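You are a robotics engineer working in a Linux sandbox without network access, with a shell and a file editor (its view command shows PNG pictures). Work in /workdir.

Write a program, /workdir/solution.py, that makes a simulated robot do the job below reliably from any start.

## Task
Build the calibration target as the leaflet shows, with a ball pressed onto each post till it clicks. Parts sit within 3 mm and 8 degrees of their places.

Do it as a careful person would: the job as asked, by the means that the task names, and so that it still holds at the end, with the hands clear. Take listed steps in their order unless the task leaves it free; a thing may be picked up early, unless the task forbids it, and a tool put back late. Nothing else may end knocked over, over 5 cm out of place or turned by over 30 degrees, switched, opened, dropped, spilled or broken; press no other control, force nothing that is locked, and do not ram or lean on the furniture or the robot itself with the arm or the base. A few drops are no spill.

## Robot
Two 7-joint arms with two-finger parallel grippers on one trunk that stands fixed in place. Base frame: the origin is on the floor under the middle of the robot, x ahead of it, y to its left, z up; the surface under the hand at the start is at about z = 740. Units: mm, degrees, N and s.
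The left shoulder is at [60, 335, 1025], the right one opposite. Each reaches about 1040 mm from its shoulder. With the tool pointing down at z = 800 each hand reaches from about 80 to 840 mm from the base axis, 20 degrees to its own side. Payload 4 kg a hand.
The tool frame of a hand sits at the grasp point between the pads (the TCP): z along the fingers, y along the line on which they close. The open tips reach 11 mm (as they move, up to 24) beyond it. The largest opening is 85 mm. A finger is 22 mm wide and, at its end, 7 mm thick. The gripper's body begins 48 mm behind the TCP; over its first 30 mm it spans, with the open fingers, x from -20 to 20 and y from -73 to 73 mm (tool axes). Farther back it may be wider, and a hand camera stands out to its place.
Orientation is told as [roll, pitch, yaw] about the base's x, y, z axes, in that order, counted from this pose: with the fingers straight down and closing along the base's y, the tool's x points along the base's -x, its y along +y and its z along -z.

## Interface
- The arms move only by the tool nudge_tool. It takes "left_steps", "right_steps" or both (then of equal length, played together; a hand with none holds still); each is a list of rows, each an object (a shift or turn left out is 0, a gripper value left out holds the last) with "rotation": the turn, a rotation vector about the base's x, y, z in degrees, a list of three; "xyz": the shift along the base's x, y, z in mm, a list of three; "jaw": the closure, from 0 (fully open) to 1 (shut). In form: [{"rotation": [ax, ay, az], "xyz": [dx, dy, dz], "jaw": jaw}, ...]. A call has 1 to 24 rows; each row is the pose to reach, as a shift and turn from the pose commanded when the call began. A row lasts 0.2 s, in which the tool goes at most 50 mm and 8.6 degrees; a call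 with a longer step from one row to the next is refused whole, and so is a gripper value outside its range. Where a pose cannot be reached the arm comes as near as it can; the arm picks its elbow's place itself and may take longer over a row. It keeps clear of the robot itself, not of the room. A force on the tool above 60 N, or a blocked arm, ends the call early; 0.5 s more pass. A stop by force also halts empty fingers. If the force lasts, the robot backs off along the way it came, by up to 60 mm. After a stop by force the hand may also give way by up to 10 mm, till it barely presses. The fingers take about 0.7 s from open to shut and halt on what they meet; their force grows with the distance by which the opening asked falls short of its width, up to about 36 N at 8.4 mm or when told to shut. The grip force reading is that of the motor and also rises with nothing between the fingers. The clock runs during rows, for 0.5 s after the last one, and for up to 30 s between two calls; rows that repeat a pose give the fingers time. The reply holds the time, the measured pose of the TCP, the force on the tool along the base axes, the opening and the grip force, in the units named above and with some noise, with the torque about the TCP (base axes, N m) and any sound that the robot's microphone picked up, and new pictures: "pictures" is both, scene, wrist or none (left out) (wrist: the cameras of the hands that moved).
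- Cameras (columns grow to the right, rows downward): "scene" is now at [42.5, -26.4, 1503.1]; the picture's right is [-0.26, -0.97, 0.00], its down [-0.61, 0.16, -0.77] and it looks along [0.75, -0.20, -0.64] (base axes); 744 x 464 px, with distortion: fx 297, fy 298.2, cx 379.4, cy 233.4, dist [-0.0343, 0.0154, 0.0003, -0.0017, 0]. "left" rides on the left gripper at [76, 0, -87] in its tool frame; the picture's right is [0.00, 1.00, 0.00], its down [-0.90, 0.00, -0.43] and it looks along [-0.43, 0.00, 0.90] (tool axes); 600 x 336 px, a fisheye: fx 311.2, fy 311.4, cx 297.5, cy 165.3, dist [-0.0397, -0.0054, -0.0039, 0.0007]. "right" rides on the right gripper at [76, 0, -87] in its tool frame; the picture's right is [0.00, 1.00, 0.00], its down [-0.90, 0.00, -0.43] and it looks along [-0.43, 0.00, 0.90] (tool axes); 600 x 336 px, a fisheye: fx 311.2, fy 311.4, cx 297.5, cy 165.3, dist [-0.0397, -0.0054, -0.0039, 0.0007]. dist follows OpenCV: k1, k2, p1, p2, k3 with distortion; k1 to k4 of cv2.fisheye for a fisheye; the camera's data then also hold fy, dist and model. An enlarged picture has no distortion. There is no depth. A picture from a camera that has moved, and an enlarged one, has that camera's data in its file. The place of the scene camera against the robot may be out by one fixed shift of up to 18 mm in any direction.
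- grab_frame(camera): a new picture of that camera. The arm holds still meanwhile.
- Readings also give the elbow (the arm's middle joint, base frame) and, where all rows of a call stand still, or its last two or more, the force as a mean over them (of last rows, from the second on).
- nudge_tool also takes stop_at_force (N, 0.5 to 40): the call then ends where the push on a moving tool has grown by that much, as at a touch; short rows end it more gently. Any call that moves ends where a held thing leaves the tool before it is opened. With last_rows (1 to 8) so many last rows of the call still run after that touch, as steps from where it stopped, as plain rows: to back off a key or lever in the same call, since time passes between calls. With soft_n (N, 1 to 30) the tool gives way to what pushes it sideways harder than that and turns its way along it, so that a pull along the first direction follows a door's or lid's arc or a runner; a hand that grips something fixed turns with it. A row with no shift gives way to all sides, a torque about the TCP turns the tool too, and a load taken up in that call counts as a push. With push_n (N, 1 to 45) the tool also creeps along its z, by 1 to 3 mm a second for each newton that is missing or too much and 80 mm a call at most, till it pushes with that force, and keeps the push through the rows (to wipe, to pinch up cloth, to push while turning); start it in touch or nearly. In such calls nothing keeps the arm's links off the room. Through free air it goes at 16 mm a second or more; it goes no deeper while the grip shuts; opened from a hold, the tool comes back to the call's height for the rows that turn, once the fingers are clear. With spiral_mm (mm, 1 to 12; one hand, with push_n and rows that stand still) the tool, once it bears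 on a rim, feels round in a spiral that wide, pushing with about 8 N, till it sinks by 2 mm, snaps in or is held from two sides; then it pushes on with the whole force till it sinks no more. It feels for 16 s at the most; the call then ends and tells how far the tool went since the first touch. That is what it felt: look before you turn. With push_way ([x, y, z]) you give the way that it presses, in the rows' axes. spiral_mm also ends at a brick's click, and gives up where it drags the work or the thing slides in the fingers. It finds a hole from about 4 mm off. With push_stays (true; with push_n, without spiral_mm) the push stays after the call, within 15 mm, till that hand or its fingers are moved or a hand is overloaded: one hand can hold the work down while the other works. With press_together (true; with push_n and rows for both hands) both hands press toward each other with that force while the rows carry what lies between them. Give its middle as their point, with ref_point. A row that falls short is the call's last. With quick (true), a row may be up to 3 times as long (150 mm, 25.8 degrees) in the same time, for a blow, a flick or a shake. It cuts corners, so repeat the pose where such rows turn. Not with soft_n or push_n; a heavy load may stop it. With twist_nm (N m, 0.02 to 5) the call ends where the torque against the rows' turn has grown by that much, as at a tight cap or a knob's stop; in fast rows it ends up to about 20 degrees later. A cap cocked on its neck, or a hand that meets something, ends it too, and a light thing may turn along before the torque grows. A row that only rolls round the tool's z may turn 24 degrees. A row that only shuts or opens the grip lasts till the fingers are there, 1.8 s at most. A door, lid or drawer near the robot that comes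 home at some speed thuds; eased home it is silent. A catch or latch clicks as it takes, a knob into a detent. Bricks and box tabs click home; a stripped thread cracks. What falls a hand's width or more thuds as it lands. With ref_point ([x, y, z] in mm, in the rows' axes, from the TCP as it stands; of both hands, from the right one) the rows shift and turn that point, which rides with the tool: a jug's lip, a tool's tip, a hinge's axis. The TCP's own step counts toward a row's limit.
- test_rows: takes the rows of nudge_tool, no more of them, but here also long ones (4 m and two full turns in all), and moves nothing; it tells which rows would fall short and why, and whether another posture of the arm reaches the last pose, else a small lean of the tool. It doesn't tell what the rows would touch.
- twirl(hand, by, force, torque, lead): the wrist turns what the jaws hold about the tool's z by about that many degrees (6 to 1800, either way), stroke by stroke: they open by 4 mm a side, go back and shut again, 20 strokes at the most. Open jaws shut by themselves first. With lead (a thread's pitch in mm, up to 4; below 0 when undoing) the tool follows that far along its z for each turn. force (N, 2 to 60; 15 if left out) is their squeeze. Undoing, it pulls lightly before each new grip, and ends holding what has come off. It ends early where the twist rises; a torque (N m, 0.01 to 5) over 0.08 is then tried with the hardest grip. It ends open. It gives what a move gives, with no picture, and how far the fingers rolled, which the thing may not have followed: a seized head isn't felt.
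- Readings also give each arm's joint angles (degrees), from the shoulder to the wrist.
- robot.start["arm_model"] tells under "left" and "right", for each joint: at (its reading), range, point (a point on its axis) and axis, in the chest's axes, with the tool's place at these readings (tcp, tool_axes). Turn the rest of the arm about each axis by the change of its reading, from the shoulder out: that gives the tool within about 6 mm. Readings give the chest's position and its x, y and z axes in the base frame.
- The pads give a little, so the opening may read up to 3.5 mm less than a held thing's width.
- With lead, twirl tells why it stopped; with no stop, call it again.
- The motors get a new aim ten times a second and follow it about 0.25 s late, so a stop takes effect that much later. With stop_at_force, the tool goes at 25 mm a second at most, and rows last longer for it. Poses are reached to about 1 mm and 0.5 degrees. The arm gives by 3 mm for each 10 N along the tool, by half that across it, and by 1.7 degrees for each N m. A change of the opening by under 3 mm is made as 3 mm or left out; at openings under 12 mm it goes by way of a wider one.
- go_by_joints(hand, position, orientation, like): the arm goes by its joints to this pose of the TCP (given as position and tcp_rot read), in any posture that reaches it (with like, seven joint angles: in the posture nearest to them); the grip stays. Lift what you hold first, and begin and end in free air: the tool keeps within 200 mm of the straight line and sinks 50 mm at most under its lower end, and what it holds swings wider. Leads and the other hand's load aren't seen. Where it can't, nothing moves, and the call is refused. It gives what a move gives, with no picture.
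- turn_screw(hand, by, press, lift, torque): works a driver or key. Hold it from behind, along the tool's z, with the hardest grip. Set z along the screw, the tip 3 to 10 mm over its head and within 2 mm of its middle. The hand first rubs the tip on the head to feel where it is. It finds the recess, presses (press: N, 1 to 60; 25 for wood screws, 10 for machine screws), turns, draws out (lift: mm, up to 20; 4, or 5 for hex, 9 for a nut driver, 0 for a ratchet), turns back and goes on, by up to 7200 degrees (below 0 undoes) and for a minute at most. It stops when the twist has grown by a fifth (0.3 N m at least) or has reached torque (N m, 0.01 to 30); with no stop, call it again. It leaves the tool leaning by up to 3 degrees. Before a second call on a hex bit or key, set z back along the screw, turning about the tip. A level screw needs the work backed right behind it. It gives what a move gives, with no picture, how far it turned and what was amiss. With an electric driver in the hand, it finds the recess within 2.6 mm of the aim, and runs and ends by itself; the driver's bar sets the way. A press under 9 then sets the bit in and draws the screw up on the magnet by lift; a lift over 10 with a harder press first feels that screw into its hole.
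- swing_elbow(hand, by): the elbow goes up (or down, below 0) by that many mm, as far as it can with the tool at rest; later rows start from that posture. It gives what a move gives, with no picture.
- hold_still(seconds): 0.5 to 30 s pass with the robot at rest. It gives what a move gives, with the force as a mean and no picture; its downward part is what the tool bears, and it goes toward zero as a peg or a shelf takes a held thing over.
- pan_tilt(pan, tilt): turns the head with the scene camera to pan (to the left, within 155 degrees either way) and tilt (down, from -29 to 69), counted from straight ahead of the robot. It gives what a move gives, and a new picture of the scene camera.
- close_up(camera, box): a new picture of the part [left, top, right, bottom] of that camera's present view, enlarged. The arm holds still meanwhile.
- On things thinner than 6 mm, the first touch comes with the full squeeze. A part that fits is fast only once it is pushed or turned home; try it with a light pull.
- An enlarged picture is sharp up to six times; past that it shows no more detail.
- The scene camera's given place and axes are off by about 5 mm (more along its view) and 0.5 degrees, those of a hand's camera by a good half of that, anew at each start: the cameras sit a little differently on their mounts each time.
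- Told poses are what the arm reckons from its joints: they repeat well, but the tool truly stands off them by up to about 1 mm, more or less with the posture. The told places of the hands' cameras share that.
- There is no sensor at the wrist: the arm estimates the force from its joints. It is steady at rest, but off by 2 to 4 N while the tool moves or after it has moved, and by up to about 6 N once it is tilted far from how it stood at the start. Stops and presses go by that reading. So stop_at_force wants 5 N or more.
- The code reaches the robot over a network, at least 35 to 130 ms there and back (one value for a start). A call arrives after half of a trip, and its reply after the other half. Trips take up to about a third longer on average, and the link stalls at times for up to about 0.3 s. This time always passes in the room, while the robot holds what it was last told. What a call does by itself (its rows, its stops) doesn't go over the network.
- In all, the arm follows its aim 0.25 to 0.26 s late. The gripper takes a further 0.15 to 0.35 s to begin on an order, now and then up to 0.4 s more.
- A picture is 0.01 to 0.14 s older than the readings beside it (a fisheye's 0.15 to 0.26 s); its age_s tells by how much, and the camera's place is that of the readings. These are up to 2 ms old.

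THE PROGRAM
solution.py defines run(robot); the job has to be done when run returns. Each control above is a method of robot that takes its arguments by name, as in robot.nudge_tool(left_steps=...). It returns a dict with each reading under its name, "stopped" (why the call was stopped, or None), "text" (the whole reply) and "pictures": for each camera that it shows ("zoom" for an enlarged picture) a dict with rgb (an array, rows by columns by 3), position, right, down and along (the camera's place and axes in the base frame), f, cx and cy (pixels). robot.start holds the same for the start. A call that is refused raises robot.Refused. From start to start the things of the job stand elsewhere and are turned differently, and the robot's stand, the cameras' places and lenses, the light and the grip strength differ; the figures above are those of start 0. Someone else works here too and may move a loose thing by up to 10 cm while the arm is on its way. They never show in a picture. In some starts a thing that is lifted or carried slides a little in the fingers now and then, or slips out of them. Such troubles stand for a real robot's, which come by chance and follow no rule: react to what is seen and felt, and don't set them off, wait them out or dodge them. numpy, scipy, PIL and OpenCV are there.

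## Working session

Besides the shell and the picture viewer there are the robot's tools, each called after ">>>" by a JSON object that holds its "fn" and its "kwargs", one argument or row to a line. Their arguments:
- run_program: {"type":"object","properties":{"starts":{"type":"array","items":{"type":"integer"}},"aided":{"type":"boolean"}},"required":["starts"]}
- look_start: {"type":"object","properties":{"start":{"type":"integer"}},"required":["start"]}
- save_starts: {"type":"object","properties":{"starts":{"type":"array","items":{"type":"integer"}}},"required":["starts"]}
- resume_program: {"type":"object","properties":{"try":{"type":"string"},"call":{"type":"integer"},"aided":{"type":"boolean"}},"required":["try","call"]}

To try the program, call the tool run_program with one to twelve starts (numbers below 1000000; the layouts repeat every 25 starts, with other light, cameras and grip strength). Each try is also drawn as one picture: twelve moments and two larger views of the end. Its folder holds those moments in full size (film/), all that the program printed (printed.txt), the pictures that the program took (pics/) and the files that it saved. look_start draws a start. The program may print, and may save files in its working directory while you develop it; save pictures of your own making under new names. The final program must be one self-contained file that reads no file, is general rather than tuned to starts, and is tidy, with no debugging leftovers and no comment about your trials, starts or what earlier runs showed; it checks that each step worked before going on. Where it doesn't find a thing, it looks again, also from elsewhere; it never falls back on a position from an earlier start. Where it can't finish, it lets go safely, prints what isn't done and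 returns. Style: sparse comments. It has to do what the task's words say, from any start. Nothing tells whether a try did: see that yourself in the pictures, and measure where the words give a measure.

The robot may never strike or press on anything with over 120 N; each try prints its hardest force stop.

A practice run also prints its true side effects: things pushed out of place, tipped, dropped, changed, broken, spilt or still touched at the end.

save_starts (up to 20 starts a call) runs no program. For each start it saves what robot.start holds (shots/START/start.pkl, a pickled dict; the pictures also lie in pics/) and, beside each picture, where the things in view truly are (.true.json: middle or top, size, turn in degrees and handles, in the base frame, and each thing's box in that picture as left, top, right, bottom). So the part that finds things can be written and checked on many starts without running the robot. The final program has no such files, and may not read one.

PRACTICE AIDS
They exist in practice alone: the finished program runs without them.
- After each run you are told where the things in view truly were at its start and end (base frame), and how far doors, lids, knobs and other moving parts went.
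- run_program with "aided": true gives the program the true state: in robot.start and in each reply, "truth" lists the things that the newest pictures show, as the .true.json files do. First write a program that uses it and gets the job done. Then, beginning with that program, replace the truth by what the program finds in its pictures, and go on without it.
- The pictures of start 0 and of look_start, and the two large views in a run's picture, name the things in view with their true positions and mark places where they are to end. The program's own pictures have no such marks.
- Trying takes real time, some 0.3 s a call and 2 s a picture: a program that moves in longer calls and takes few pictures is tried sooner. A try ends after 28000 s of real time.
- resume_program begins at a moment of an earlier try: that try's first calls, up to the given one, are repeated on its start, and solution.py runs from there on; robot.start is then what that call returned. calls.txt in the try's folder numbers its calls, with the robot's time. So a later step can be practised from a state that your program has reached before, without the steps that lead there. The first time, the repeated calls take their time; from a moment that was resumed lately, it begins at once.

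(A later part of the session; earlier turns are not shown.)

```bash
cd /workdir && cat src/30_vision.py src/40_arm.py
```

```text
# ---------------------------------------------------------------- fitting shapes to pictures

def spread(image, radius):
    return cv2.dilate(image, cv2.getStructuringElement(cv2.MORPH_ELLIPSE, (2 * int(round(radius)) + 1,) * 2))


def colour_share(name, rgb):
    """How surely, from 0 to 1, these colours are those of that post."""
    r, g, b = np.moveaxis(np.log(np.maximum(rgb, 0) + 8), -1, 0)
    if name == "red":
        excess = (r - np.maximum(g, b) - 0.55) / 0.3
    elif name == "green":
        excess = (g - np.maximum(r, b) - 0.15) / 0.25
    elif name == "blue":
        excess = np.minimum((b - r - 0.45) / 0.3, (b - g - 0.15) / 0.2)
    else:
        excess = np.minimum((g - b - 0.85) / 0.35, np.minimum(0.75 - (r - g), r - g + 0.15) / 0.15)
    return np.clip(excess, 0, 1)


class View:
    """A picture without distortion, the camera's pose and the solids that may hide things in it."""

    def __init__(self, picture, T):
        self.rgb = cv2.GaussianBlur(picture["rgb"].astype(np.float32), (0, 0), 0.7)
        self.f, self.centre = picture["f"], np.array([picture["cx"], picture["cy"]]) - 0.5
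        self.T, self.screens, self.memory = T, [], {}

    @property
    def eye(self):
        return self.T[:3, 3]

    @property
    def aim(self):
        """The point of the table in the middle of the picture."""
        return self.on_level(np.array(self.rgb.shape[1::-1]) / 2, TABLE)

    def project(self, points):
        q = (points - self.eye) @ self.T[:3, :3]
        return q[..., :2] / np.maximum(q[..., 2:], 1e-3) * self.f + self.centre

    def scale(self, point):
        """Pixels to the millimetre there."""
        return self.f / max((point - self.eye) @ self.T[:3, 2], 1.0)

    def rays(self, pixels):
        flat = (np.asarray(pixels, float) - self.centre) / self.f
        return unit(np.concatenate([flat, np.ones_like(flat[..., :1])], -1) @ self.T[:3, :3].T)

    def on_level(self, pixels, z):
        rays = self.rays(pixels)
        return self.eye + rays * (z - self.eye[2]) / np.minimum(rays[..., 2:], -1e-3)

    def inside(self, pixels, margin=2):
        return np.all((pixels > margin) & (pixels < np.array(self.rgb.shape[1::-1]) - 1 - margin), -1)

    def sample(self, pixels, image=None):
        return cv2.remap(self.rgb if image is None else image, pixels.astype(np.float32), None,
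                         cv2.INTER_LINEAR, borderMode=cv2.BORDER_REPLICATE)

    def edginess(self, shrink):
        """For six directions, how clearly the shrunken picture has an edge across it."""
        if shrink not in self.memory:
            image = cv2.resize(self.rgb, None, fx=shrink, fy=shrink, interpolation=cv2.INTER_AREA)
            slope = np.stack(np.gradient(image, axis=(1, 0)), -1) / (np.linalg.norm(image, axis=-1) + 40)[..., None, None]
            size = [np.linalg.norm(slope @ np.float32([np.cos(a), np.sin(a)]), axis=-1) for a in np.arange(6) * np.pi / 6]
            clear = [np.maximum(size[k] - size[k - 3], 0) for k in range(6)]
            self.memory[shrink] = [cv2.GaussianBlur(cv2.dilate(c / (c + 0.03), np.ones((3, 3))), (0, 0), 1.0) for c in clear]
        return self.memory[shrink]

    def hidden(self, points):
        hidden = np.zeros(len(points), bool)
        for solid, T in self.screens:
            back = inv(T)
            hidden |= solid.crossed(place(back, self.eye), place(back, points)) < 1
        return hidden

    def silhouette(self, solids, T, mask=None):
        mask = np.zeros(self.rgb.shape[:2], np.uint8) if mask is None else mask
        for solid in solids:
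            pixels = np.clip(self.project(place(T, solid.points)), -2e4, 2e4)
            cv2.fillConvexPoly(mask, cv2.convexHull(np.round(pixels * 8).astype(np.int32)), 1, shift=3)
        return mask


class Marks:
    """The steps in colour that lie across a shape's edges, within reach (mm) of where a pose puts them."""

    def __init__(self, view, shape, T, reach):
        points, along, out, kind = shape.edges(place(inv(T), view.eye))
        world = place(T, points)
        keep = view.inside(view.project(world), 3) & ~view.hidden(world)
        self.view, self.points, self.kind = view, points[keep], kind[keep]
        self.scale = view.scale(place(T, shape.middle))
        self.count = len(self.points)
        if not self.count:
            return
        self.pixels = view.project(world[keep])
        step = view.project(place(T, self.points + 0.1 * along[keep])) - self.pixels
        self.weight = np.clip(np.linalg.norm(step, axis=1) / (0.1 * self.scale), 0.2, 1)
        tangent = unit(step)
        outward = view.project(place(T, self.points + 0.1 * out[keep])) - self.pixels
        self.normal = tangent[:, ::-1] * [1, -1]
        self.normal *= np.where(np.sum(self.normal * outward, 1) < 0, -1, 1)[:, None]
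        self.offsets, self.strength = self.search(shape, tangent, int(np.ceil(max(reach * self.scale, 2.5))))

    def search(self, shape, tangent, span):
        pad = int(max(4, 1.2 * self.scale))
        steps = np.arange(-span - pad - 2, span + pad + 3)
        line = self.pixels[:, None] + steps[None, :, None] * self.normal[:, None]
        lanes = [self.view.sample(line + k * tangent[:, None]) for k in (-1.5, 0, 1.5)]
        profile = sum(lanes) / 3
        slope = np.gradient(profile, axis=1)
        size = np.linalg.norm(slope, axis=-1)
        contrast = size / (np.linalg.norm(profile, axis=-1) + 40)
        askew = np.linalg.norm(lanes[2] - lanes[0], axis=-1) / (3 * size + 1e-6)
        strength = contrast ** 2 / (contrast ** 2 + 0.012 ** 2) / (1 + (askew / 0.45) ** 4)
        kind = self.kind[:, None]
        if shape.coloured:
            share = colour_share(shape.name, profile)
            within, beyond = np.max([np.roll(share, k, 1) for k in (3, pad)], 0), np.roll(share, -3, 1)
            strength *= np.where(kind == COLOURED, (0.5 + 0.5 * within) * (1 - 0.6 * beyond), 1)
        before = np.max([np.roll(contrast, k, 1) for k in range(3, pad + 1)], 0)
        strength *= np.where(kind == FACE, 1 - 0.8 * before ** 2 / (before ** 2 + 0.018 ** 2), 1)
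        strength *= np.where(kind == DARK, np.clip(slope.sum(-1) / (size + 1e-6), 0, 1) * np.clip(contrast / 0.08, 0, 1), 1)
        left, right = np.roll(size, 1, 1), np.roll(size, -1, 1)
        strength *= (size >= left) & (size > right) & (np.abs(steps) <= span)
        exact = steps + np.clip((right - left) / (2 * np.maximum(2 * size - left - right, 1e-6)), -0.5, 0.5)
        best = np.argsort(-strength * np.exp(-0.3 * (steps / span) ** 2), 1)[:, :4]
        return np.take_along_axis(exact, best, 1), np.take_along_axis(strength, best, 1)

    def match(self, T, width):
        """For each edge point: how far (mm) the likeliest step lies, and how much that counts."""
        moved = np.sum((self.view.project(place(T, self.points)) - self.pixels) * self.normal, 1)
        miss = (self.offsets - moved[:, None]) / self.scale
        vote = self.strength / (1 + (miss / max(width, 0.8 / self.scale)) ** 2) ** 2
        best = vote.argmax(1)[:, None]
        return np.take_along_axis(miss, best, 1)[:, 0], np.take_along_axis(vote, best, 1)[:, 0]

    def slopes(self, T, pivot):
        """How the edge points move across their edges for a shift (mm) and a turn about pivot (degrees)."""
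        world = place(T, self.points)
        q = (world - self.view.eye) @ self.view.T[:3, :3]
        across = np.c_[self.normal, -np.sum(self.normal * q[:, :2], 1) / q[:, 2]] * self.view.f / q[:, 2:] / self.scale
        across = across @ self.view.T[:3, :3].T
        return np.c_[across, np.radians(np.cross(world - pivot, across))]


def fit(views, shape, T, slack, reaches=(4.0, 2.0, 1.0, 0.5), axes=None, pivot=None):
    """Moves a shape onto its edges in the views. Gives its pose, the share of edge found and the number of edge points.

    slack tells how far it may shift along (mm) and turn about (degrees) the axes.
    """
    start, pivot = T, shape.middle if pivot is None else pivot
    both = np.kron(np.eye(2), np.eye(3) if axes is None else axes)
    prior = both @ np.diag(1 / np.square(slack)) @ both.T
    for reach in reaches:
        marks = [m for m in (Marks(view, shape, T, reach) for view in views) if m.count]
        for width in (0.7, 0.55, 0.4, 0.3, 0.3):
            centre = place(T, pivot)
            gone = np.r_[centre - place(start, pivot), turn_of(T[:3, :3] @ start[:3, :3].T)]
            H, g = prior.copy(), -prior @ gone
            for m in marks:
                miss, vote = m.match(T, width * reach)
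                J = m.slopes(T, centre)
                weight = vote * m.weight * np.where(m.kind == PLAIN, 0.4, 1) / (0.3 + 0.5 / m.scale) ** 2
                H += J.T @ (J * weight[:, None])
                g += J.T @ (weight * miss)
            step = np.linalg.solve(H, g)
            T = pose(centre + step[:3], turn(step[3:])) @ shifted(T, -centre)
    return (T, *agreement(views, shape, T))


def votes(view, shape, T, radius, count):
    """The likeliest shifts of a shape across the line of sight by up to radius (mm), as pairs of a score and a pose."""
    marks = Marks(view, shape, T, 0.5)
    if not marks.count:
        return [(0.0, T)]
    shrink = min(1.0, round(1.3 / marks.scale, 2))
    span = int(radius * marks.scale * shrink) + 1
    total = np.zeros((2 * span + 1, 2 * span + 1), np.float32)
    sector = np.round(np.arctan2(marks.normal[:, 1], marks.normal[:, 0]) * 6 / np.pi).astype(int) % 6
    for k in np.unique(sector):
        response = np.pad(view.edginess(shrink)[k], span + 1)
        for u, v in np.round(marks.pixels[sector == k] * shrink).astype(int):
            total += response[v + 1:v + 2 * span + 2, u + 1:u + 2 * span + 2]
    return [(total[v, u] / marks.count, shifted(T, view.T[:3, :2] @ [u - span, v - span] / (shrink * marks.scale)))
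            for u, v in peaks(total, 2, count)]


def peaks(image, radius, count):
    """The pixels of the highest peaks."""
    found = np.argwhere((image == spread(image, radius)) & (image > image.min()))
    return found[np.argsort(-image[tuple(found.T)])[:count], ::-1]


def slides(view, shape, T, radius, count=3):
    return [T for _, T in votes(view, shape, T, radius, count)] or [T]


def lowered(view, shape, T, z):
    """The pose moved along the line of sight till its origin is at that height."""
    ray = place(T, shape.middle) - view.eye
    return shifted(T, ray * (z - T[2, 3]) / ray[2])


def level_slides(view, shape, T, radius, count=3):
    return [lowered(view, shape, moved, T[2, 3]) for moved in slides(view, shape, T, radius, count)]


def best_fit(views, shape, starts, slack, **options):
    return max((fit(views, shape, T, slack, **options) for T in starts), key=lambda found: found[1])


def agreement(views, shape, T):
    found = total = count = 0
    for m in (Marks(view, shape, T, 0.8) for view in views):
        if m.count:
            weight = m.weight * np.where(m.kind == PLAIN, 0.4, 1)
            found += weight @ m.match(T, max(0.45, 1.3 / m.scale))[1]
            total, count = total + weight.sum(), count + m.count
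    return found / max(total, 1e-6), count


# ---------------------------------------------------------------- the robot

CAMERA_MOUNT = pose([76.0, 0, -87], turn(Y * -25.5) @ turn(Z * 90))
FULL_OPENING = 85.0


def tip_depth(opening):
    """How far the fingertips reach beyond the TCP."""
    return 11 + np.sqrt(57.15 ** 2 - (opening / 2 - 5.5) ** 2) - 43.5


def finger_solids(opening):
    half, tip = opening / 2, tip_depth(opening)
    pad = corners([-11, half, tip - 38], [11, half + 7.5, tip])
    back = np.vstack([corners([-8, half + 7, tip - 16], [8, half + 8, tip - 15]), corners([-14, half + 2, tip - 46], [14, half + 15, tip - 36])])
    links = np.vstack([corners([-14, half + 8, tip - 52], [14, half + 30, tip - 36]), corners([-20, half + 4, tip - 52], [20, half + 14, tip - 38]),
                       corners([-20, 8, -100], [20, 68, -78])])
    return [Solid(points * [1, side, 1]) for side in (1, -1) for points in (pad, back, links)]


BODY_SOLIDS = [Solid(corners([-20, -20, -80], [20, 20, -48])), prism(disc(39, 12), -142, -78), prism(disc(47, 12), -355, -142),
               Solid(corners([-56, -19, -132], [-30, 19, -86])), Solid(corners([30, -47, -186], [84, 47, -137])),
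               Solid(place(CAMERA_MOUNT, corners([-14, -14, -27], [14, 14, 1])))]


def skin(solids, spacing):
    """Points on the surfaces of solids."""
    points = []
    for solid in solids:
        for a, b, c in solid.points[ConvexHull(solid.points).simplices]:
            n = int(max(np.linalg.norm([b - a, c - a, c - b], axis=1)) / spacing) + 1
            points += [a + (i * (b - a) + j * (c - a)) / n for i in range(n + 1) for j in range(n + 1 - i)]
    points = np.vstack([s.points for s in solids] + [np.array(points)])
    count = sum(len(s.points) for s in solids)
    first = np.unique(np.round(points[count:] / spacing), axis=0, return_index=True)[1]
    return np.vstack([points[:count], points[count:][first]])


BODY_SKIN = skin(BODY_SOLIDS, 14.0)


@functools.cache
def hand_skin(opening):
    """Points on the pads, which reach farther as they close, and on the rest of the hand."""
    fingers = finger_solids(opening)
    pads = skin(fingers[0::3], 5.0) + Z * (tip_depth(max(opening - 15, 0)) - tip_depth(opening))
    return pads, np.vstack([skin(fingers[1::3] + fingers[2::3], 11.0), BODY_SKIN])


def lean_and_yaw(R):
    lean = swing(-Z, R[:, 2])
    return turn_of(lean), heading(lean.T @ R @ DOWN)


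def between(A, B, extra_yaw=0.0, step=40.0, step_turn=7.0):
    """Tool poses from A (left out) to B."""
    (lean_a, yaw_a), (lean_b, yaw_b) = lean_and_yaw(A[:3, :3]), lean_and_yaw(B[:3, :3])
    way, lean, yaw = B[:3, 3] - A[:3, 3], lean_b - lean_a, wrap(yaw_b - yaw_a) + extra_yaw
    n = int(max(np.linalg.norm(way) / step, (np.linalg.norm(lean) + abs(yaw)) / step_turn)) + 1
    s = np.arange(1, n + 1)[:, None] / n
    return pose(A[:3, 3] + s * way, turn(lean_a + s * lean) @ turn((yaw_a + s * yaw) * Z) @ DOWN)


def pixel_box(lens, points, T):
    """The box round these points in a picture of that fisheye at pose T, kept inside the picture."""
    q = place(inv(T), points)
    radius = np.hypot(q[:, 0], q[:, 1])
    ray = np.arctan2(radius, q[:, 2])
    bent = ray * (1 + lens["dist"][0] * ray ** 2 + lens["dist"][1] * ray ** 4)
    pixels = q[:, :2] * (bent / (radius + 1e-9))[:, None] * lens["f"] + [lens["cx"], lens["cy"]]
    size = np.array(lens["rgb"].shape[1::-1])
    half = np.clip(np.ptp(pixels, axis=0).max() / 2, 25, size.min() / 2 - 1)
    middle = np.clip((pixels.min(0) + pixels.max(0)) / 2, half + 0.5, size - half - 0.5)
    return np.r_[middle - half, middle + half].tolist()


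def told_pose(picture):
    axes = np.array([picture["right"], picture["down"], picture["along"]]).T
    return pose(picture["position"], Rotation.from_matrix(axes).as_matrix())


class Link:
    """The robot's controls, its latest readings and what it has heard."""

    def __init__(self, robot):
        self.robot, self.readings, self.heard = robot, dict(robot.start), ""

    def __call__(self, control, **arguments):
        try:
            reply = getattr(self.robot, control)(**arguments)
        except self.robot.Refused as refusal:
            raise Trouble(f"{control} was refused: {refusal}")
        self.readings.update(reply)
        self.heard += f" {reply.get('heard', '')}"
        return reply


class Arm:
    UPPER, FORE, WRIST = 420.8, 314.3, 309.5
    SWIVELS = (20.0, 0.0, 45.0)

    def __init__(self, link, name):
        self.link, self.name, self.side = link, name, 1 if name == "left" else -1
        self.lens = link.robot.start["pictures"][name]
        self.shoulder = np.add(link.readings["chest position"], link.robot.start["arm_model"][name]["point"][1])
        self.mount, self.gains, self.still = CAMERA_MOUNT, np.ones(3), True
        self.part = self.grip = None
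        self.rest = pose([300, 560 * self.side, 1060], turn(Z * 75 * self.side) @ DOWN)

    def reading(self, what):
        return np.array(self.link.readings[f"{self.name}_{what}"], float)

    @property
    def pose(self):
        return pose(self.reading("position"), Rotation.from_euler("xyz", self.reading("tcp_rot"), degrees=True).as_matrix() @ DOWN)

    @property
    def opening(self):
        return float(self.reading("gripper_width"))

    def joints(self, T, swivel):
        """Joint angles for tool poses with the elbow swung outward from the top, and the elbow's height."""
        R = T[..., :3, :3] @ np.diag([-1.0, -1, 1])
        wrist = T[..., :3, 3] - self.WRIST * R[..., 2] - self.shoulder
        span = np.linalg.norm(wrist, axis=-1, keepdims=True)
        line = wrist / span
        up = unit(Z - line * line[..., 2:])
        aside = np.cos(np.radians(swivel)) * up + np.sin(np.radians(swivel)) * self.side * np.cross(up, line)
        spread = np.clip((self.UPPER ** 2 + span ** 2 - self.FORE ** 2) / (2 * self.UPPER * span), -1, 0.99999)
        upper = spread * line + np.sqrt(1 - spread ** 2) * aside
        fore = unit(wrist - self.UPPER * upper)
        hinge = unit(np.cross(upper, fore))
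        level = unit(np.cross(Z, upper))
        M = np.stack([np.cross(hinge, fore), hinge, fore], -2) @ R
        q = np.degrees(np.stack([
            -np.arctan2(upper[..., 1], upper[..., 0]), np.arccos(upper[..., 2]),
            np.arctan2(np.sum(np.cross(level, hinge) * upper, -1), np.sum(level * hinge, -1)),
            np.arccos(np.clip((span[..., 0] ** 2 - self.UPPER ** 2 - self.FORE ** 2) / (2 * self.UPPER * self.FORE), -1, 1)),
            np.arctan2(M[..., 1, 2], M[..., 0, 2]), np.arccos(np.clip(M[..., 2, 2], -1, 1)),
            np.arctan2(M[..., 2, 1], -M[..., 2, 0])], -1))
        q[..., 0::2] *= self.side
        return q, self.shoulder[2] + self.UPPER * upper[..., 2]

    def margins(self, T, swivel, roll=True):
        q = self.joints(T, swivel)[0]
        room = [q[..., 3] - 15, 143 - q[..., 3], 116 - q[..., 5], q[..., 5] - 10, 170 - np.abs(q[..., 4])]
        return np.min(room + ([165 - np.abs(q[..., 6])] if roll else []), 0)

    def ease(self, T, roll=True):
        """Degrees left to the nearest joint limit at these tool poses."""
        return np.max([self.margins(T, s, roll) - abs(s - self.SWIVELS[0]) / 5 for s in self.SWIVELS], 0)

    def posture(self, T):
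        return self.joints(T, max(self.SWIVELS, key=lambda s: min(self.margins(T, s), 25) - abs(s - self.SWIVELS[0]) / 5))

    def drawn_in(self, T, by):
        """The pose moved toward the shoulder by that much, or by more if it is out of reach."""
        wrist = T[:3, 3] - self.WRIST * T[:3, 2] - self.shoulder
        out = np.hypot(wrist[0], wrist[1])
        most = np.sqrt(max((self.UPPER + self.FORE - 8) ** 2 - wrist[2] ** 2, 0))
        return shifted(T, -wrist * [1, 1, 0] / out * max(min(by, out - 380), out - most, 0))

    def path(self, start, stations, step):
        """Tool poses from start through the stations, turning the way round that the last joint allows."""
        roll, poses = self.reading("joint angles")[6], []
        for goal in stations:
            if poses and np.allclose(start, goal, atol=0.01):
                continue
            options = []
            for extra in (0, 360, -360):
                way = between(start, goal, extra, step, step / 40 * 4 + 3)
                rolls = np.unwrap(self.joints(np.r_[[start], way], self.SWIVELS[0])[0][:, 6], period=360)
                end = rolls[-1] - rolls[0] + roll + wrap(rolls[0] - roll)
                options.append((abs(end - self.posture(goal)[0][6]), way, end))
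            _, way, roll = min(options, key=lambda option: option[0])
            poses.append(way)
            start = goal
        return np.concatenate(poses)

    def follow(self, poses, **options):
        """Runs through the poses, a row each. Tells whether it was stopped."""
        base = self.pose
        for first in range(0, len(poses), 24):
            chunk = poses[first:first + 24]
            rows = [{"xyz": (T[:3, 3] - base[:3, 3]).tolist(), "rotation": turn_of(T[:3, :3] @ base[:3, :3].T).tolist()} for T in chunk]
            stopped = self.link("nudge_tool", **{self.name + "_steps": rows}, **options)["stopped"]
            base, self.still = chunk[-1], False
            self.check_hold()
            if stopped or not self.is_at(base, 4.0, 2.0):
                break
        return bool(stopped)

    def move(self, goal, step=40.0):
        for _ in range(3):
            if self.follow(between(self.pose, goal, step=step)):
                raise Trouble(f"the {self.name} hand was stopped")
            if self.is_at(goal, 2.0):
                return

    def feel(self, goal, step, force):
        """Goes gently toward a pose. Tells whether it met something."""
        return self.follow(between(self.pose, goal, step=step), stop_at_force=force)

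    def rise(self, by):
        self.move(shifted(self.pose, Z * by), step=12.0)

    def press(self, force, rows=6, **options):
        self.follow([self.pose] * rows, push_n=force, push_way=[0, 0, -1], **options)

    def check_hold(self):
        if self.part and self.opening < width_of(self.part.name) - 6:
            name, self.part = self.part.name, None
            raise Trouble(f"the {name} part slipped out of the {self.name} hand")

    def is_at(self, T, distance=3.0, degrees=1.5):
        now = self.pose
        return np.linalg.norm(now[:3, 3] - T[:3, 3]) < distance and np.linalg.norm(turn_of(now[:3, :3] @ T[:3, :3].T)) < degrees

    def jump(self, goal):
        """Goes to a pose in free air by the joints, into the preferred posture."""
        angles = Rotation.from_matrix(goal[:3, :3] @ DOWN).as_euler("xyz", degrees=True)
        self.link("go_by_joints", hand=self.name, position=goal[:3, 3].tolist(), orientation=angles.tolist(),
                  like=self.posture(goal)[0].tolist())
        self.still = False

    def raise_elbow(self):
        low = self.posture(self.pose)[1] - self.reading("elbow")[2]
        if low > 50:
            self.link("swing_elbow", hand=self.name, by=float(low))

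    def set_opening(self, opening):
        if abs(opening - self.opening) > 2:
            self.link("nudge_tool", **{self.name + "_steps": [{"jaw": float(np.clip(1 - opening / FULL_OPENING, 0, 1))}]})
            self.still = False

    def settle(self):
        if not self.still:
            self.link("hold_still", seconds=0.5)
            self.still = True
            self.check_hold()

    def look(self, points):
        """An enlarged picture of these points by the hand's camera."""
        self.settle()
        T = self.pose @ self.mount
        picture = self.link("close_up", camera=self.name, box=pixel_box(self.lens, points, T))["pictures"]["zoom"]
        view = View(picture, T)
        view.rgb *= self.gains
        view.screens = [(solid, self.pose) for solid in finger_solids(max(self.opening - 1, 0)) + BODY_SOLIDS[:2]]
        return view

    def calibrate(self):
        """Finds the camera's place on the hand from the open pads. Gives the share of edge found and that place."""
        views = [self.look(place(self.pose, corners([-14, y - 10, -28], [14, y + 10, 14]))) for y in (46, -46)]
        for view in views:
            view.T, view.screens = CAMERA_MOUNT, []
        pads, upward = SHAPES["pads"], pose(R=DOWN)
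        starts = [shifted(slides(view, pads, upward, 14, 1)[0], view.T[:3, 2] * depth) for view in views for depth in (-4, 0, 4)]
        T, share, _ = best_fit(views, pads, starts, [9, 9, 9, 0.3, 0.3, 0.3], reaches=(6, 3, 1.5, 0.7, 0.4), pivot=DOWN @ CAMERA_MOUNT[:3, 3])
        return share, inv(T @ upward) @ CAMERA_MOUNT
```

```bash
cd /workdir && cat src/50_plan.py src/60_survey.py
```

```text
# ---------------------------------------------------------------- planning

GAP, CEILING = 7.5, TABLE + 130


class Thing:
    """A shape at a pose that may be off sideways by doubt (mm)."""

    def __init__(self, name, T, doubt=0.0):
        self.name, self.shape, self.T, self.doubt = name, SHAPES[name], T, doubt

    @property
    def middle(self):
        return place(self.T, self.shape.middle)

    @property
    def top(self):
        return place(self.T, self.shape.points)[:, 2].max()

    def box(self, margin):
        return place(self.T, corners(self.shape.points.min(0) - margin, self.shape.points.max(0) + margin))


class Relief:
    """A map of heights over the table."""
    CELL, CORNER, SIZE = 2.0, np.array([100.0, -850.0]), (550, 850)

    def __init__(self, things, ground=None):
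        self.maps = {0: np.full(self.SIZE, TABLE, np.float32) if ground is None else ground.copy()}
        for thing in things:
            for solid in thing.shape.cover:
                self.add(solid, thing.T, thing.doubt)

    @classmethod
    def cells(cls, points):
        index = np.clip(np.round((points[..., :2] - cls.CORNER) / cls.CELL).astype(int), 0, np.array(cls.SIZE) - 1)
        return index[..., 0], index[..., 1]

    def add(self, solid, T, doubt):
        points = place(T, solid.points)
        rows, columns = self.cells(np.array([points.min(0) - doubt - 2, points.max(0) + doubt + 2]))
        window = np.s_[rows[0]:rows[1] + 1, columns[0]:columns[1] + 1]
        xy = np.stack(np.mgrid[window], -1) * self.CELL + self.CORNER
        planes = solid.planes @ inv(T)
        under = planes[:, 2] < -1e-4
        z = -(xy @ planes[:, :2].T + planes[:, 3]) / np.where(under, planes[:, 2], np.maximum(planes[:, 2], 1e-6))
        top = z[..., ~under].min(-1)
        top = np.where(top >= z[..., under].max(-1), top, 0).astype(np.float32)
        self.maps[0][window] = np.maximum(self.maps[0][window], spread(top, doubt / self.CELL))

    def height(self, points, margin=0):
        if margin not in self.maps:
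            self.maps[margin] = spread(self.maps[0], margin / self.CELL)
        return self.maps[margin][self.cells(points)]

    def rise(self, points, margin):
        """How far the points have to go up to clear all that lies within the margin beside them."""
        return (self.height(points, margin) - points[..., 2]).max(-1)

    def hand_rise(self, T, opening, margin):
        pads, rest = hand_skin(opening)
        return np.maximum(self.rise(place(T, pads), margin) + 2.5, self.rise(place(T, rest), margin + 5) + 6)


@functools.cache
def grasps(name):
    """Tool poses in a part's frame that close on it squarely, and the points of it that the pads may bear on."""
    if name == "ball":
        touch, yaws = np.zeros((1, 3)), np.arange(0, 360, 7.5)
    elif name == "tile":
        touch, yaws = np.vstack([at_height(np.vstack([disc(7, 8), [0, 0]]), z) for z in (3, 9, 15)]), np.arange(0, 360, 90)
    else:
        touch, yaws = np.arange(FOOT_HEIGHT + 3, POSTS[name][0] - PIN_LENGTH - 3)[:, None] * Z, np.arange(0, 360, 15)
    poses = []
    for lean in np.arange(-180, 180, 7.5):
        R = turn(Y * lean) @ DOWN
        bite = 4.0 if name == "tile" else 7.0
        droop = max(-bite * R[2, 2], 0) + 11 * abs(R[2, 0])
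        if name == "ball":
            heights = [0.0] if abs(lean) < 70 else []
        elif name == "tile":
            heights = [POCKET_DEPTH + 2.2 + droop, 2.5 + droop] if abs(lean) <= 60 else [TILE_HEIGHT / 2]
        else:
            heights = [max(FOOT_HEIGHT + 2.5 + droop, POSTS[name][0] - (30 if abs(lean) <= 60 else 42))] if abs(lean) < 120 else []
        for height in heights:
            poses.append(pose(R=turn(yaws[:, None] * Z)) @ pose(Z * height - R[:, 2] * (tip_depth(width_of(name)) - bite), R))
    return np.concatenate(poses), touch


def hold(name, grasp):
    """How deep inside the pads' outline the part is touched, in mm."""
    q = place(inv(grasp), grasps(name)[1])
    return np.minimum(11 - np.abs(q[..., 0]), tip_depth(width_of(name)) - q[..., 2]).max(-1)


def lean_of(T):
    return angle(T[..., :3, 2], -Z)


def aloft(T, points):
    """Tool poses raised till these points of the tool's frame are all above the ceiling."""
    return shifted(T, np.maximum(CEILING - place(T, points)[..., 2].min(-1), 30)[..., None] * Z)


def strain(arm, T, lift=0.0):
    """A cost that grows near the arm's limits, at these poses and above them."""
    ease = np.minimum(arm.ease(T), arm.ease(shifted(T, np.multiply.outer(lift, Z))) + 5)
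    return np.where(ease > 6, (np.maximum(28 - ease, 0) / 12) ** 2, np.inf)


def crowding(relief, T, opening):
    """A cost for the hand at these poses that grows as things come near it."""
    return sum(np.where(relief.hand_rise(T, opening, margin) > 0.5, cost, 0) for margin, cost in ((2, np.inf), (4, 2.0), (8, 0.7), (14, 0.3)))


class Plan:
    """A part's way to a goal in one grip."""

    def __init__(self, cost, arm, grasp, goal):
        self.cost, self.arm, self.grasp, self.goal = cost, arm, grasp, goal


def free_grasps(part, relief, arms):
    """The grasps that can be had on a part where it lies, and what each costs each arm."""
    frame = part.T
    if part.name == "ball":
        frame = pose(part.T[:3, 3], turn(Z * np.degrees(np.arctan2(part.T[1, 2], part.T[0, 2]))))
    picks, opening = frame @ grasps(part.name)[0], width_of(part.name) + 2 * GAP
    picks = picks[(np.abs(picks[:, 2, 1]) < (0.5 if part.name == "tile" else 0.14)) & (lean_of(picks) < 68)]
    picks = picks[np.max([arm.ease(picks) for arm in arms], 0) > 3]
    picks = shifted(picks, np.maximum(relief.hand_rise(picks, opening, 2), 0)[:, None] * Z)
    picks = picks[hold(part.name, inv(part.T) @ picks) > 3.2]
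    found = inv(part.T) @ picks
    cost = crowding(relief, picks, opening) + np.maximum(6.5 - hold(part.name, found), 0) * 0.6 + (lean_of(picks) / 35) ** 2
    cost += np.where(np.abs(found[:, 2, 1]) > 0.75, 4, 0)
    if part.name in POSTS:
        cost += np.maximum(25 - angle(place(found, CAMERA_MOUNT[:3, 3][None])[:, 0] - part.shape.middle, Z), 0) / 12
    return [(arm, found, cost + strain(arm, picks, CEILING - TABLE)) for arm in arms]


def best_plan(name, options, goals, goal_costs, relief, most_lean):
    """The cheapest way to take a part to one of the goal poses in one of these grasps, if there is one."""
    best = None
    for arm, held, held_costs in options:
        held, held_costs = held[np.isfinite(held_costs)], held_costs[np.isfinite(held_costs)]
        upward = np.einsum("gk,hkj->hgj", goals[:, 2, :3], held[:, :3, :3])
        lean = np.degrees(np.arccos(np.clip(-upward[..., 2], -1, 1)))
        i, j = np.nonzero((lean <= most_lean) & (np.abs(upward[..., 1]) < 0.14))
        cost = held_costs[i] + np.broadcast_to(goal_costs, len(goals))[j] + (lean[i, j] / 25) ** 2
        order = np.argsort(cost)[:30000]
        puts = goals[j[order]] @ held[i[order]]
        cost = cost[order] + strain(arm, puts, np.maximum(CEILING - goals[j[order], 2, 3], 40))
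        ranked = np.argsort(cost)[:min(np.isfinite(cost).sum(), 3000)]
        for first in range(0, len(ranked), 100):
            batch = ranked[first:first + 100]
            if best and cost[batch[0]] > best.cost:
                break
            total = cost[batch] + crowding(relief, puts[batch], width_of(name) + 2 * GAP)
            if total.min() < (best.cost if best else np.inf):
                k = order[batch[total.argmin()]]
                best = Plan(total.min(), arm, held[i[k]], goals[j[k]])
    return best


def resting_places(part, relief, near):
    """Poses on free spots of the table from which a part is easier to take than now, and their costs."""
    spots = at_height(np.mgrid[380:561:30, -450:451:30].reshape(2, -1).T, TABLE)
    cost = np.linalg.norm(spots - near, axis=1) / 400 + np.abs(spots[:, 0] - 440) / 150
    cost += sum(np.where(relief.height(spots, margin) > TABLE, fine, 0) for margin, fine in ((50, np.inf), (70, 1), (90, 0.5)))
    chosen = []
    while len(chosen) < 4 and np.isfinite(cost.min()):
        chosen.append((spots[cost.argmin()], cost.min()))
        cost[np.linalg.norm(spots - chosen[-1][0], axis=1) < 100] = np.inf
    lies = [(np.eye(3), 0.0)]
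    if tilt(part.T) > 35:
        axis = unit(np.cross(part.T[:3, 2], Z))
        lies.append((part.T[:3, :3], 14.0))
        if part.name == "ball":
            lies += [(turn(axis * (tilt(part.T) - left)) @ part.T[:3, :3], fine) for left, fine in ((10, 2.0), (20, 5.0), (100, 9.0))
                     if left < tilt(part.T) - 20]
    goals, costs = [], []
    for R, fine in lies:
        for turned_R in turn(np.arange(0, 360, 15)[:, None] * Z) @ R:
            body = part.shape.body @ turned_R.T
            offset = np.r_[-(turned_R @ part.shape.middle)[:2], -body[:, 2].min()]
            goals += [pose(spot + offset, turned_R) for spot, _ in chosen]
            costs += [fine + spot_cost + 3 * (fine > 6) * turned_R[0, 2] for _, spot_cost in chosen]
    return np.array(goals).reshape(-1, 4, 4), np.array(costs)


ATTITUDES = np.array([R @ turn(Z * (yaw - heading(R))) @ DOWN for R in leaning((15, 30), 45) for yaw in range(0, 360, 15)])


def viewpoints(arm, point, distance, sights, relief):
    """Tool poses that show a point at these angles (aside, and toward the fingers) from the tool's z: poses, lines of sight, costs."""
    rays = np.concatenate([ATTITUDES @ turn(Y * -pitch) @ turn(X * aside) @ Z for aside, pitch in sights])
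    R = np.tile(ATTITUDES, (len(sights), 1, 1))
    R, rays = R[angle(rays, -Z) < 42], rays[angle(rays, -Z) < 42]
    T = pose(point - R @ CAMERA_MOUNT[:3, 3], R)
    points = np.vstack(hand_skin(FULL_OPENING))[::5]
    away = np.maximum((CEILING + 5 - place(T, points)[..., 2].min(-1)) / -rays[:, 2], distance)
    T = shifted(T, -rays * away[:, None])
    cost = strain(arm, T) + (lean_of(T) / 25) ** 2 + (away - distance) / 100 + np.linalg.norm(T[:, :3, 3] - arm.pose[:3, 3], axis=1) / 1500
    cost += np.where(relief.rise(point - rays[:, None] * np.arange(25, 260, 4)[:, None], 4) > 0, 3, 0)
    cost[relief.rise(place(T, points), 26) > -15] = np.inf
    best = np.argsort(cost)[:min(np.isfinite(cost).sum(), 300)]
    return T[best], rays[best], cost[best]


def two_viewpoints(arm, point, relief):
    """A cost, and two tool poses that show a point from well apart."""
    T, rays, cost = viewpoints(arm, point, 200, [(-28, 14), (28, 14), (0, 8), (0, 38)], relief)
    if not len(T):
        return np.inf, []
    apart = angle(rays[:, None], rays)
    twist = np.degrees(np.arccos(np.clip((np.einsum("aij,bij->ab", T[:, :3, :3], T[:, :3, :3]) - 1) / 2, -1, 1)))
    total = cost[:, None] + cost + (np.maximum(55 - apart, 0) / 10) ** 2 + twist / 60
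    return total.min(), T[list(np.unravel_index(total.argmin(), total.shape))]


def route(arm, goal, relief, level, step):
    """Tool poses to the goal: up till hand and load are above the level, across, and down."""
    start = arm.pose
    points = np.vstack(hand_skin(round(arm.opening)) + ((place(arm.grip, arm.part.shape.points),) if arm.part else ()))
    for back in (0, 70, 140, 220):
        for lift in (0, 25, 50, 75, 105, 150):
            ends = [shifted(T, Z * max(level + lift - place(T, points)[:, 2].min(), 0)) for T in (start, goal)]
            inner = [arm.drawn_in(T, back) for T in ends]
            ends = [arm.drawn_in(T, 0) for T in ends]
            poses = arm.path(start, [ends[0], inner[0], inner[1], ends[1], goal], step)
            swept = place(np.concatenate([between(a, b, step=15, step_turn=4) for a, b in zip([start, *poses], poses)]), points)
            fresh = np.minimum(*(np.linalg.norm(swept - place(T, points), axis=-1).mean(-1) for T in (start, goal)))
            sideways = np.minimum(*(np.linalg.norm((swept - place(T, points))[..., :2], axis=-1).max(-1) for T in (start, goal)))
            low = np.where(sideways > 12, level - 12 - swept[..., 2].min(-1), 0).max()
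            blocked = max(np.where(sideways > 12, relief.rise(swept, 6) + 5, 0).max(), np.where(sideways > 60, relief.rise(swept, 26) + 10, 0).max())
            if max(low, blocked) <= 0 and arm.ease(poses, roll=False).min() > -2:
                return poses
    raise Trouble(f"no free way for the {arm.name} hand")


# ---------------------------------------------------------------- finding things

def mosaic(pictures, T):
    """One view from enlarged pictures of one camera."""
    f = pictures[0]["f"]
    centres = np.array([[p["cx"], p["cy"]] for p in pictures]) * [[f / p["f"]] for p in pictures]
    sizes = np.array([p["rgb"].shape[1::-1] for p in pictures]) * [[f / p["f"]] for p in pictures]
    centre = centres.max(0)
    size = (centre - centres + sizes).max(0).astype(int)
    rgb = np.zeros((size[1], size[0], 3), np.uint8)
    for p, own in zip(pictures, centres):
        warp = np.c_[np.eye(2) * f / p["f"], centre - own + (f / p["f"] - 1) / 2]
        cv2.warpAffine(p["rgb"], warp, size, rgb, cv2.INTER_LINEAR, cv2.BORDER_TRANSPARENT)
    return View({"rgb": rgb, "f": f, "cx": centre[0], "cy": centre[1]}, T)


def overhead(view, level, cell=3.0, size=(460, 300)):
    """The picture as it would look from far above, if all lay at that level."""
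    far = 1e5
    T = pose([650, 0, level + far], np.array([-Y, -X, -Z]).T)
    top = View({"rgb": np.zeros((size[1], size[0], 3)), "f": far / cell, "cx": size[0] / 2, "cy": size[1] / 2}, T)
    grid = np.stack(np.meshgrid(*map(np.arange, size)), -1)
    top.rgb = view.sample(view.project(top.on_level(grid, level)), cv2.GaussianBlur(view.rgb, (0, 0), 1.0))
    return top


def sweep(view, outline, level, yaws, count):
    """The likeliest places of a level outline anywhere on the table."""
    top = overhead(view, level)
    shape = Shape("outline", [], [Solid(corners([-1, -1, -1], [1, 1, 1]))], outline)
    found = [vote for yaw in yaws for vote in votes(top, shape, pose([650, 0, level], turn(Z * yaw)), 560, 4)]
    best = []
    for _, T in sorted(found, key=lambda vote: -vote[0]):
        if len(best) < count and all(np.linalg.norm(T[:3, 3] - other[:3, 3]) > 60 for other in best):
            best.append(T)
    return best


def fixture(view, name, starts, radius, reaches=(7, 4, 2, 1)):
    """The share of edge found for the best fit of a thing that stands level, and that thing."""
    shape = SHAPES[name]
    starts = [moved for T in starts for moved in level_slides(view, shape, T, radius, 2)]
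    T, share, _ = best_fit([view], shape, starts, [20, 20, 0.01, 0.002, 0.002, 5], reaches=reaches)
    return share, Thing(name, T)


def plate_places(view):
    outline = [drawn(rectangle(*PLATE_SIZE), 0, 8, PLAIN), drawn(rectangle(46, 46), 0, 6, PLAIN)]
    outline += [drawn(disc(10, 8) + post[3], 0, 9, PLAIN) for post in POSTS.values()]
    return sweep(view, joined(outline), TABLE + PLATE_HEIGHT, np.arange(0, 180, 4), 4)


def board_places(view):
    outline = drawn(rectangle(BOARD_SIZE, BOARD_SIZE), 0, 10, PLAIN)
    return [shifted(T, -Z * BOARD_HEIGHT) for T in sweep(view, outline, TABLE + BOARD_HEIGHT, np.arange(0, 90, 3), 4)]


def find_leaflet(view):
    outline = drawn(np.array([[220.0, 60], [-220, 60], [-210, 0], [210, 0]]), 0, 8, PLAIN)
    outline = tuple(column[outline[0][:, 1] < 59] for column in outline)
    _, rough = fixture(view, "leaflet", sweep(view, outline, TABLE, np.arange(-135, -44, 2), 6), 30)
    return fixture(view, "leaflet", [rough.T @ pose(Y * y) for y in (-20, -15, -10, -5, 0, 5)], 1, (2, 1, 1))


def register(view, things):
    """The pose of the camera that best puts these things where the picture shows them."""
    edges = [(thing.T, *thing.shape.edges(place(inv(thing.T), view.eye))) for thing in things]
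    lines = joined([(place(T, points), along @ T[:3, :3].T, out @ T[:3, :3].T, kind) for T, points, along, out, kind in edges])
    group = Shape("group", [], [Solid(lines[0])], lines)
    starts = [slides(view, group, pose(view.T[:3, 2] * depth), 45, 1)[0] for depth in range(-24, 25, 12)]
    T, share, _ = best_fit([view], group, starts, [20, 20, 20, 1, 1, 1], reaches=(6, 4, 2, 1))
    return inv(T) @ view.T, share


def balance(view, relief):
    """Gains that give the bare table in this view its usual colour."""
    points = at_height(np.mgrid[330:800:12, -550:550:12].reshape(2, -1).T, TABLE)
    pixels = view.project(points)
    pixels = pixels[view.inside(pixels) & (relief.height(points, 26) <= TABLE) & ~view.hidden(points)]
    return WOOD / np.median(view.sample(pixels[None])[0], 0) if len(pixels) > 20 else np.ones(3)


def foreign(view, known):
    """Where the view shows large things other than the table and those that are known."""
    tint = np.log(cv2.GaussianBlur(view.rgb, (0, 0), 1.5) + 8) - np.log(WOOD + 8)
    plain = (np.abs(tint[..., 0] - tint[..., 2]) < 0.16) & (np.abs(tint[..., 0] - tint[..., 1]) < 0.09)
    size = 32 * view.scale(view.aim)
    return spread(1 - spread((plain | (spread(known, 4) > 0)).astype(np.uint8), size), size + 2)


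def hull_of(view, mask):
    """A map of how high the things in the mask, or beyond the view, may stand."""
    xy = np.stack(np.mgrid[:Relief.SIZE[0]:5, :Relief.SIZE[1]:5], -1) * Relief.CELL + Relief.CORNER + 4
    standing, ground = xy[..., 0] > 300, np.full(xy.shape[:2], TABLE, np.float32)
    for z in np.arange(TABLE, TABLE + 270, 15):
        pixels = view.project(np.dstack([xy, np.full(xy.shape[:2], z)]))
        standing &= (view.sample(pixels, mask) > 0) | ~view.inside(pixels)
        ground[standing] = z + 15
    return ground.repeat(5, 0).repeat(5, 1)


def set_down(view, name, T, supports):
    """The pose moved along the line of sight till the part rests on the table or on a support."""
    shape, options = SHAPES[name], []
    drop = T[2, 3] - place(T, shape.body)[:, 2].min()
    for level in (TABLE + PLATE_HEIGHT, TABLE + BOARD_HEIGHT, TABLE):
        options.append(lowered(view, shape, T, level + drop))
        body = place(options[-1], shape.body)
        if supports.height(body[body[:, 2] < level + 1.5].mean(0)) >= level - 1:
            break
    return options[-1]


def outline_match(view, share, shape, T, radius):
    """Slides a shape's silhouette over an image of how well the colour suits. Gives the score and the shifted pose."""
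    middle = place(T, shape.middle)
    shrink = min(1.0, 1.2 / view.scale(middle))
    key = shape.name, round(shrink, 1)
    if key not in view.memory:
        view.memory[key] = np.pad(cv2.resize(share, None, fx=key[1], fy=key[1], interpolation=cv2.INTER_AREA) - 0.3, 200)
    scale = view.scale(middle) * key[1]
    pixels = [(view.project(place(T, solid.points)) + 0.5) * key[1] + 199.5 for solid in shape.solids[:2]]
    low, high = np.floor(np.vstack(pixels).min(0)).astype(int), np.ceil(np.vstack(pixels).max(0)).astype(int) + 1
    span = int(radius * scale) + 1
    if low.min() < span or np.any(high + span > view.memory[key].shape[::-1]):
        return 0.0, T
    mask = np.zeros((high - low)[::-1], np.uint8)
    for p in pixels:
        cv2.fillConvexPoly(mask, cv2.convexHull(np.round((p - low) * 8).astype(np.int32)), 1, shift=3)
    window = view.memory[key][low[1] - span:high[1] + span, low[0] - span:high[0] + span]
    _, score, _, best = cv2.minMaxLoc(cv2.matchTemplate(window, mask.astype(np.float32), cv2.TM_CCORR))
    return score / scale ** 2, shifted(T, view.T[:3, :2] @ (np.array(best) - span) / scale)


def meeting(views, points):
    """The point nearest to the lines of sight through these points."""
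    across = [np.eye(3) - np.outer(ray, ray) for ray in (unit(p - view.eye) for view, p in zip(views, points))]
    return np.linalg.solve(sum(across) + 1e-3 * np.eye(3), sum(A @ p for A, p in zip(across, points)) + 1e-3 * np.mean(points, 0))


def fit_post(views, shares, name, middle, supports, radius):
    """The pose of the post that lies near middle, and its share of edge found."""
    shape, symmetry = SHAPES[name], POSTS[name][2]
    rough = []
    for R in leaning((90, 72, 108) + ((50, 25) if len(views) > 1 else ()), 12):
        T = pose(middle - R @ shape.middle, R)
        scores, poses = zip(*(outline_match(view, share, shape, T, radius) for view, share in zip(views, shares)))
        T = pose(meeting(views, [place(moved, shape.middle) for moved in poses]) - R @ shape.middle, R)
        rough.append((sum(scores), set_down(views[0], name, T, supports) if len(views) == 1 else T))
    best = rough[:1]
    for score, T in sorted(rough, key=lambda found: -found[0]):
        if len(best) < 4 and all(angle(T[:3, 2], other[:3, 2]) > 40 for _, other in best):
            best.append((score, T))
    top = max(score for score, _ in best)
    found = []
    for score, T in best:
        if score >= top - 0.25 * abs(top):
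            upright = tilt(T) < 1
            slack = [4, 4, 4 if len(views) > 1 else 0.2] + ([0.3, 0.3, 15] if upright else [8, 8, 8])
            T, share, _ = best_fit(views, shape, turned(T, np.arange(0, symmetry, 20 if upright else 30)), slack, reaches=(4, 2, 1, 0.5))
            found.append((share + 0.5 * score / max(top, 1) + 0.03 * upright, T, share))
    return max(found, key=lambda item: item[0])[1:]


def find_post(view, name, free, supports):
    """Things that may be this post, the likeliest first."""
    share = colour_share(name, view.rgb) * free
    count, labels, stats, centres = cv2.connectedComponentsWithStats(spread((share > 0.5).astype(np.uint8), 2))
    found = []
    for k in sorted(range(1, count), key=lambda k: -stats[k, 4])[:4]:
        middle = view.on_level(centres[k], TABLE + 25)
        if 120 < stats[k, 4] / view.scale(middle) ** 2 < 3500:
            view.memory = {}
            own = np.where(free, share * (labels == k), 0.3).astype(np.float32)
            T, edge = fit_post([view], [own], name, middle, supports, 25)
            found.append((edge, Thing(name, T, 5.0 if tilt(T) < 5 else 7.0)))
    return sorted(found, key=lambda item: -item[0])


def bright_spots(view, free, radius, count):
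    """Pixels in the middle of whitish patches of about that radius (mm)."""
    white = np.log(view.rgb.min(-1) + 8)
    size = radius * view.scale(view.aim)
    return peaks((cv2.GaussianBlur(white, (0, 0), 0.45 * size) - cv2.GaussianBlur(white, (0, 0), 1.3 * size)) * free, 0.8 * size, count)


def pallor(view, centre):
    """How white a ball at this place looks, from 0 to 1."""
    across = swing(Z, view.eye - centre)[:, :2]
    rgb = view.sample(view.project(centre + np.vstack([disc(r, 12) for r in (3, 7, 10.5)]) @ across.T)[None])[0] + 8
    return np.mean((rgb.min(1) > 0.72 * rgb.max(1)) & (rgb.min(1) > 0.55 * rgb.max()) & (rgb.max() > 1.05 * WOOD[0]))


def find_balls(view, free, supports):
    shape, found = SHAPES["ball"], []
    for pixel in bright_spots(view, free, BALL_RADIUS, 24):
        T = set_down(view, "ball", pose(view.on_level(pixel, TABLE + BALL_FLAT)), supports)
        T, share, _ = best_fit([view], shape, level_slides(view, shape, T, 8, 2), [5, 5, 0.1, 0.01, 0.01, 0.01], reaches=(3, 1.5))
        found.append((share * pallor(view, T[:3, 3]), Thing("ball", set_down(view, "ball", T, supports), 3.0)))
    return distinct(found, 20)


def hole_contrast(views, centre, ways):
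    """How clearly a dark hole shows in a ball with its flat facing these ways."""
    frames = np.array([swing(Z, way) for way in ways])
    marks = at_height(np.vstack([disc(1.8, 8), disc(5.0, 12)]), BALL_FLAT)
    total = 0
    for view in views:
        grey = view.sample(view.project(place(pose(centre, frames), marks)), np.log(view.rgb.mean(-1) + 8))
        facing = np.sum(ways * unit(view.eye - centre - BALL_FLAT * ways), -1)
        contrast = np.percentile(grey[:, 8:], 20, axis=1) - grey[:, :8].mean(1)
        total = total + np.where(facing > 0.12, np.minimum(contrast, 0.5) - 0.08, 0)
    return total


def fit_ball(views, middle):
    """The pose of the ball that lies near middle, and its share of edge found."""
    shape = SHAPES["ball"]
    options = [[T[:3, 3] for T in slides(view, shape, pose(middle), 16, 3)] for view in views]
    starts = [pose(meeting(views, points)) for points in itertools.product(*options)]
    T, share, _ = best_fit(views, shape, starts, [4, 4, 4, 0.01, 0.01, 0.01], reaches=(3, 1.5, 0.7))
    ways = np.array([-R[:, 2] for R in leaning(range(48, 181, 4), 4)])
    contrast = hole_contrast(views, T[:3, 3], ways)
    note("hole", contrast.max().round(2), angle(ways[contrast.argmax()], -Z).round(), T[:3, 3])
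    if contrast.max() > 0.1:
        T = pose(T[:3, 3], swing(-Z, ways[contrast.argmax()]))
    return T, share


def distinct(found, distance):
    best = []
    for score, thing in sorted(found, key=lambda item: -item[0]):
        if all(np.linalg.norm(thing.middle - other.middle) > distance for _, other in best):
            best.append((score, thing))
    return best


def chequers(views, poses):
    """How clearly the tile's pattern shows at these poses."""
    cells = SQUARE * (np.mgrid[0:4, 0:4].reshape(2, -1).T[1:] - 1.5)
    black = (np.abs(cells[:, None] - BLACK_SQUARES).sum(-1) < 1).any(1)
    total = 0
    for view in views:
        grey = view.sample(view.project(place(poses, at_height(cells, TILE_HEIGHT))), np.log(view.rgb.mean(-1) + 8))
        total += grey[:, ~black].mean(1) - grey[:, black].mean(1) - grey[:, ~black].std(1) - grey[:, black].std(1)
    return total / len(views)


def tile_poses(views, tops):
    """The poses that best explain the pattern with the middle of its face near one of these points."""
    turns = np.array([swing(Z, R[:, 2]) @ turn(Z * yaw) for R in leaning((20,), 45) for yaw in range(0, 360, 10)])
    found = []
    for top in tops:
        poses = pose(top - TILE_HEIGHT * turns[:, :, 2], turns)
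        score = chequers(views, poses)
        found += [(score[k], poses[k]) for k in np.argsort(-score)[:2]]
    return [T for _, T in sorted(found, key=lambda item: -item[0])]


def pattern_spots(view, free, count):
    """Pixels amid small black squares on white."""
    grey = np.log(view.rgb.max(-1) + 8)
    size = SQUARE * view.scale(view.aim)
    dark = np.clip(-spread(-spread(grey, 0.9 * size), 0.9 * size) - grey - 0.5, 0, 0.6) * free
    return peaks(cv2.GaussianBlur(dark, (0, 0), 1.2 * size), 2 * size, count)


def find_tile(view, free, supports):
    shape, found = SHAPES["tile"], []
    offsets = at_height(np.mgrid[-9:10:3, -9:10:3].reshape(2, -1).T, 0)
    for pixel in pattern_spots(view, free, 3):
        poses = [set_down(view, "tile", T, supports) for T in tile_poses([view], view.on_level(pixel, TABLE + 24) + offsets)[:3]]
        T, share, _ = best_fit([view], shape, poses, [4, 4, 1, 10, 10, 8], reaches=(3, 2, 1))
        found.append((share, Thing("tile", T, 3.0)))
    return distinct(found, 30)



FINDERS = {"tile": find_tile, "ball": find_balls}


def presence(view, thing):
    """How well the view's colours suit a part at its pose, from 0 to 1."""
    if thing.name == "ball":
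        return pallor(view, thing.middle)
    if thing.name == "tile":
        return float(chequers([view], shifted(thing.T, at_height(np.mgrid[-3:4, -3:4].reshape(2, -1).T, 0))).max())
    axis = place(thing.T, np.arange(SOCKET_DEPTH + 2, POSTS[thing.name][0] - PIN_LENGTH)[:, None] * Z)
    return 1.5 * np.mean(colour_share(thing.name, view.sample(view.project(axis)[None])) > 0.3)


def rested(shape, T):
    """A measured pose, made to stand exactly on its support where it nearly does."""
    if tilt(T) < 3:
        T = pose(T[:3, 3], swing(T[:3, 2], Z) @ T[:3, :3])
    body = place(T, shape.body)
    levels = TABLE + np.array([0, BOARD_HEIGHT, PLATE_HEIGHT]) - body[:, 2].min()
    sunk = levels[np.abs(levels).argmin()]
    return shifted(T, Z * sunk) if abs(sunk) < 2.5 and tilt(T) < 3 else T


def sits_at(part, goal):
    off = inv(goal) @ part.T
    return np.linalg.norm(place(off, part.shape.middle) - part.shape.middle) < 2.5 and tilt(off) < 4 and \
        (part.name in ("ball", "blue") or abs(heading(off)) < 7)


def gripped(part, T):
    """A part's pose in the tool's frame after the pads have centred and squared it."""
    R = T[:3, :3]
    if part.name == "tile":
        k = np.abs(R[1, :2]).argmax()
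        R = swing(R[:, k] * np.sign(R[1, k]), Y) @ R
    elif part.name in POSTS:
        R = swing(R[:, 2], R[:, 2] * [1, 0, 1]) @ R
    middle = place(T, part.shape.middle) * [1, 0, 1]
    return pose(middle - R @ part.shape.middle, R)
```

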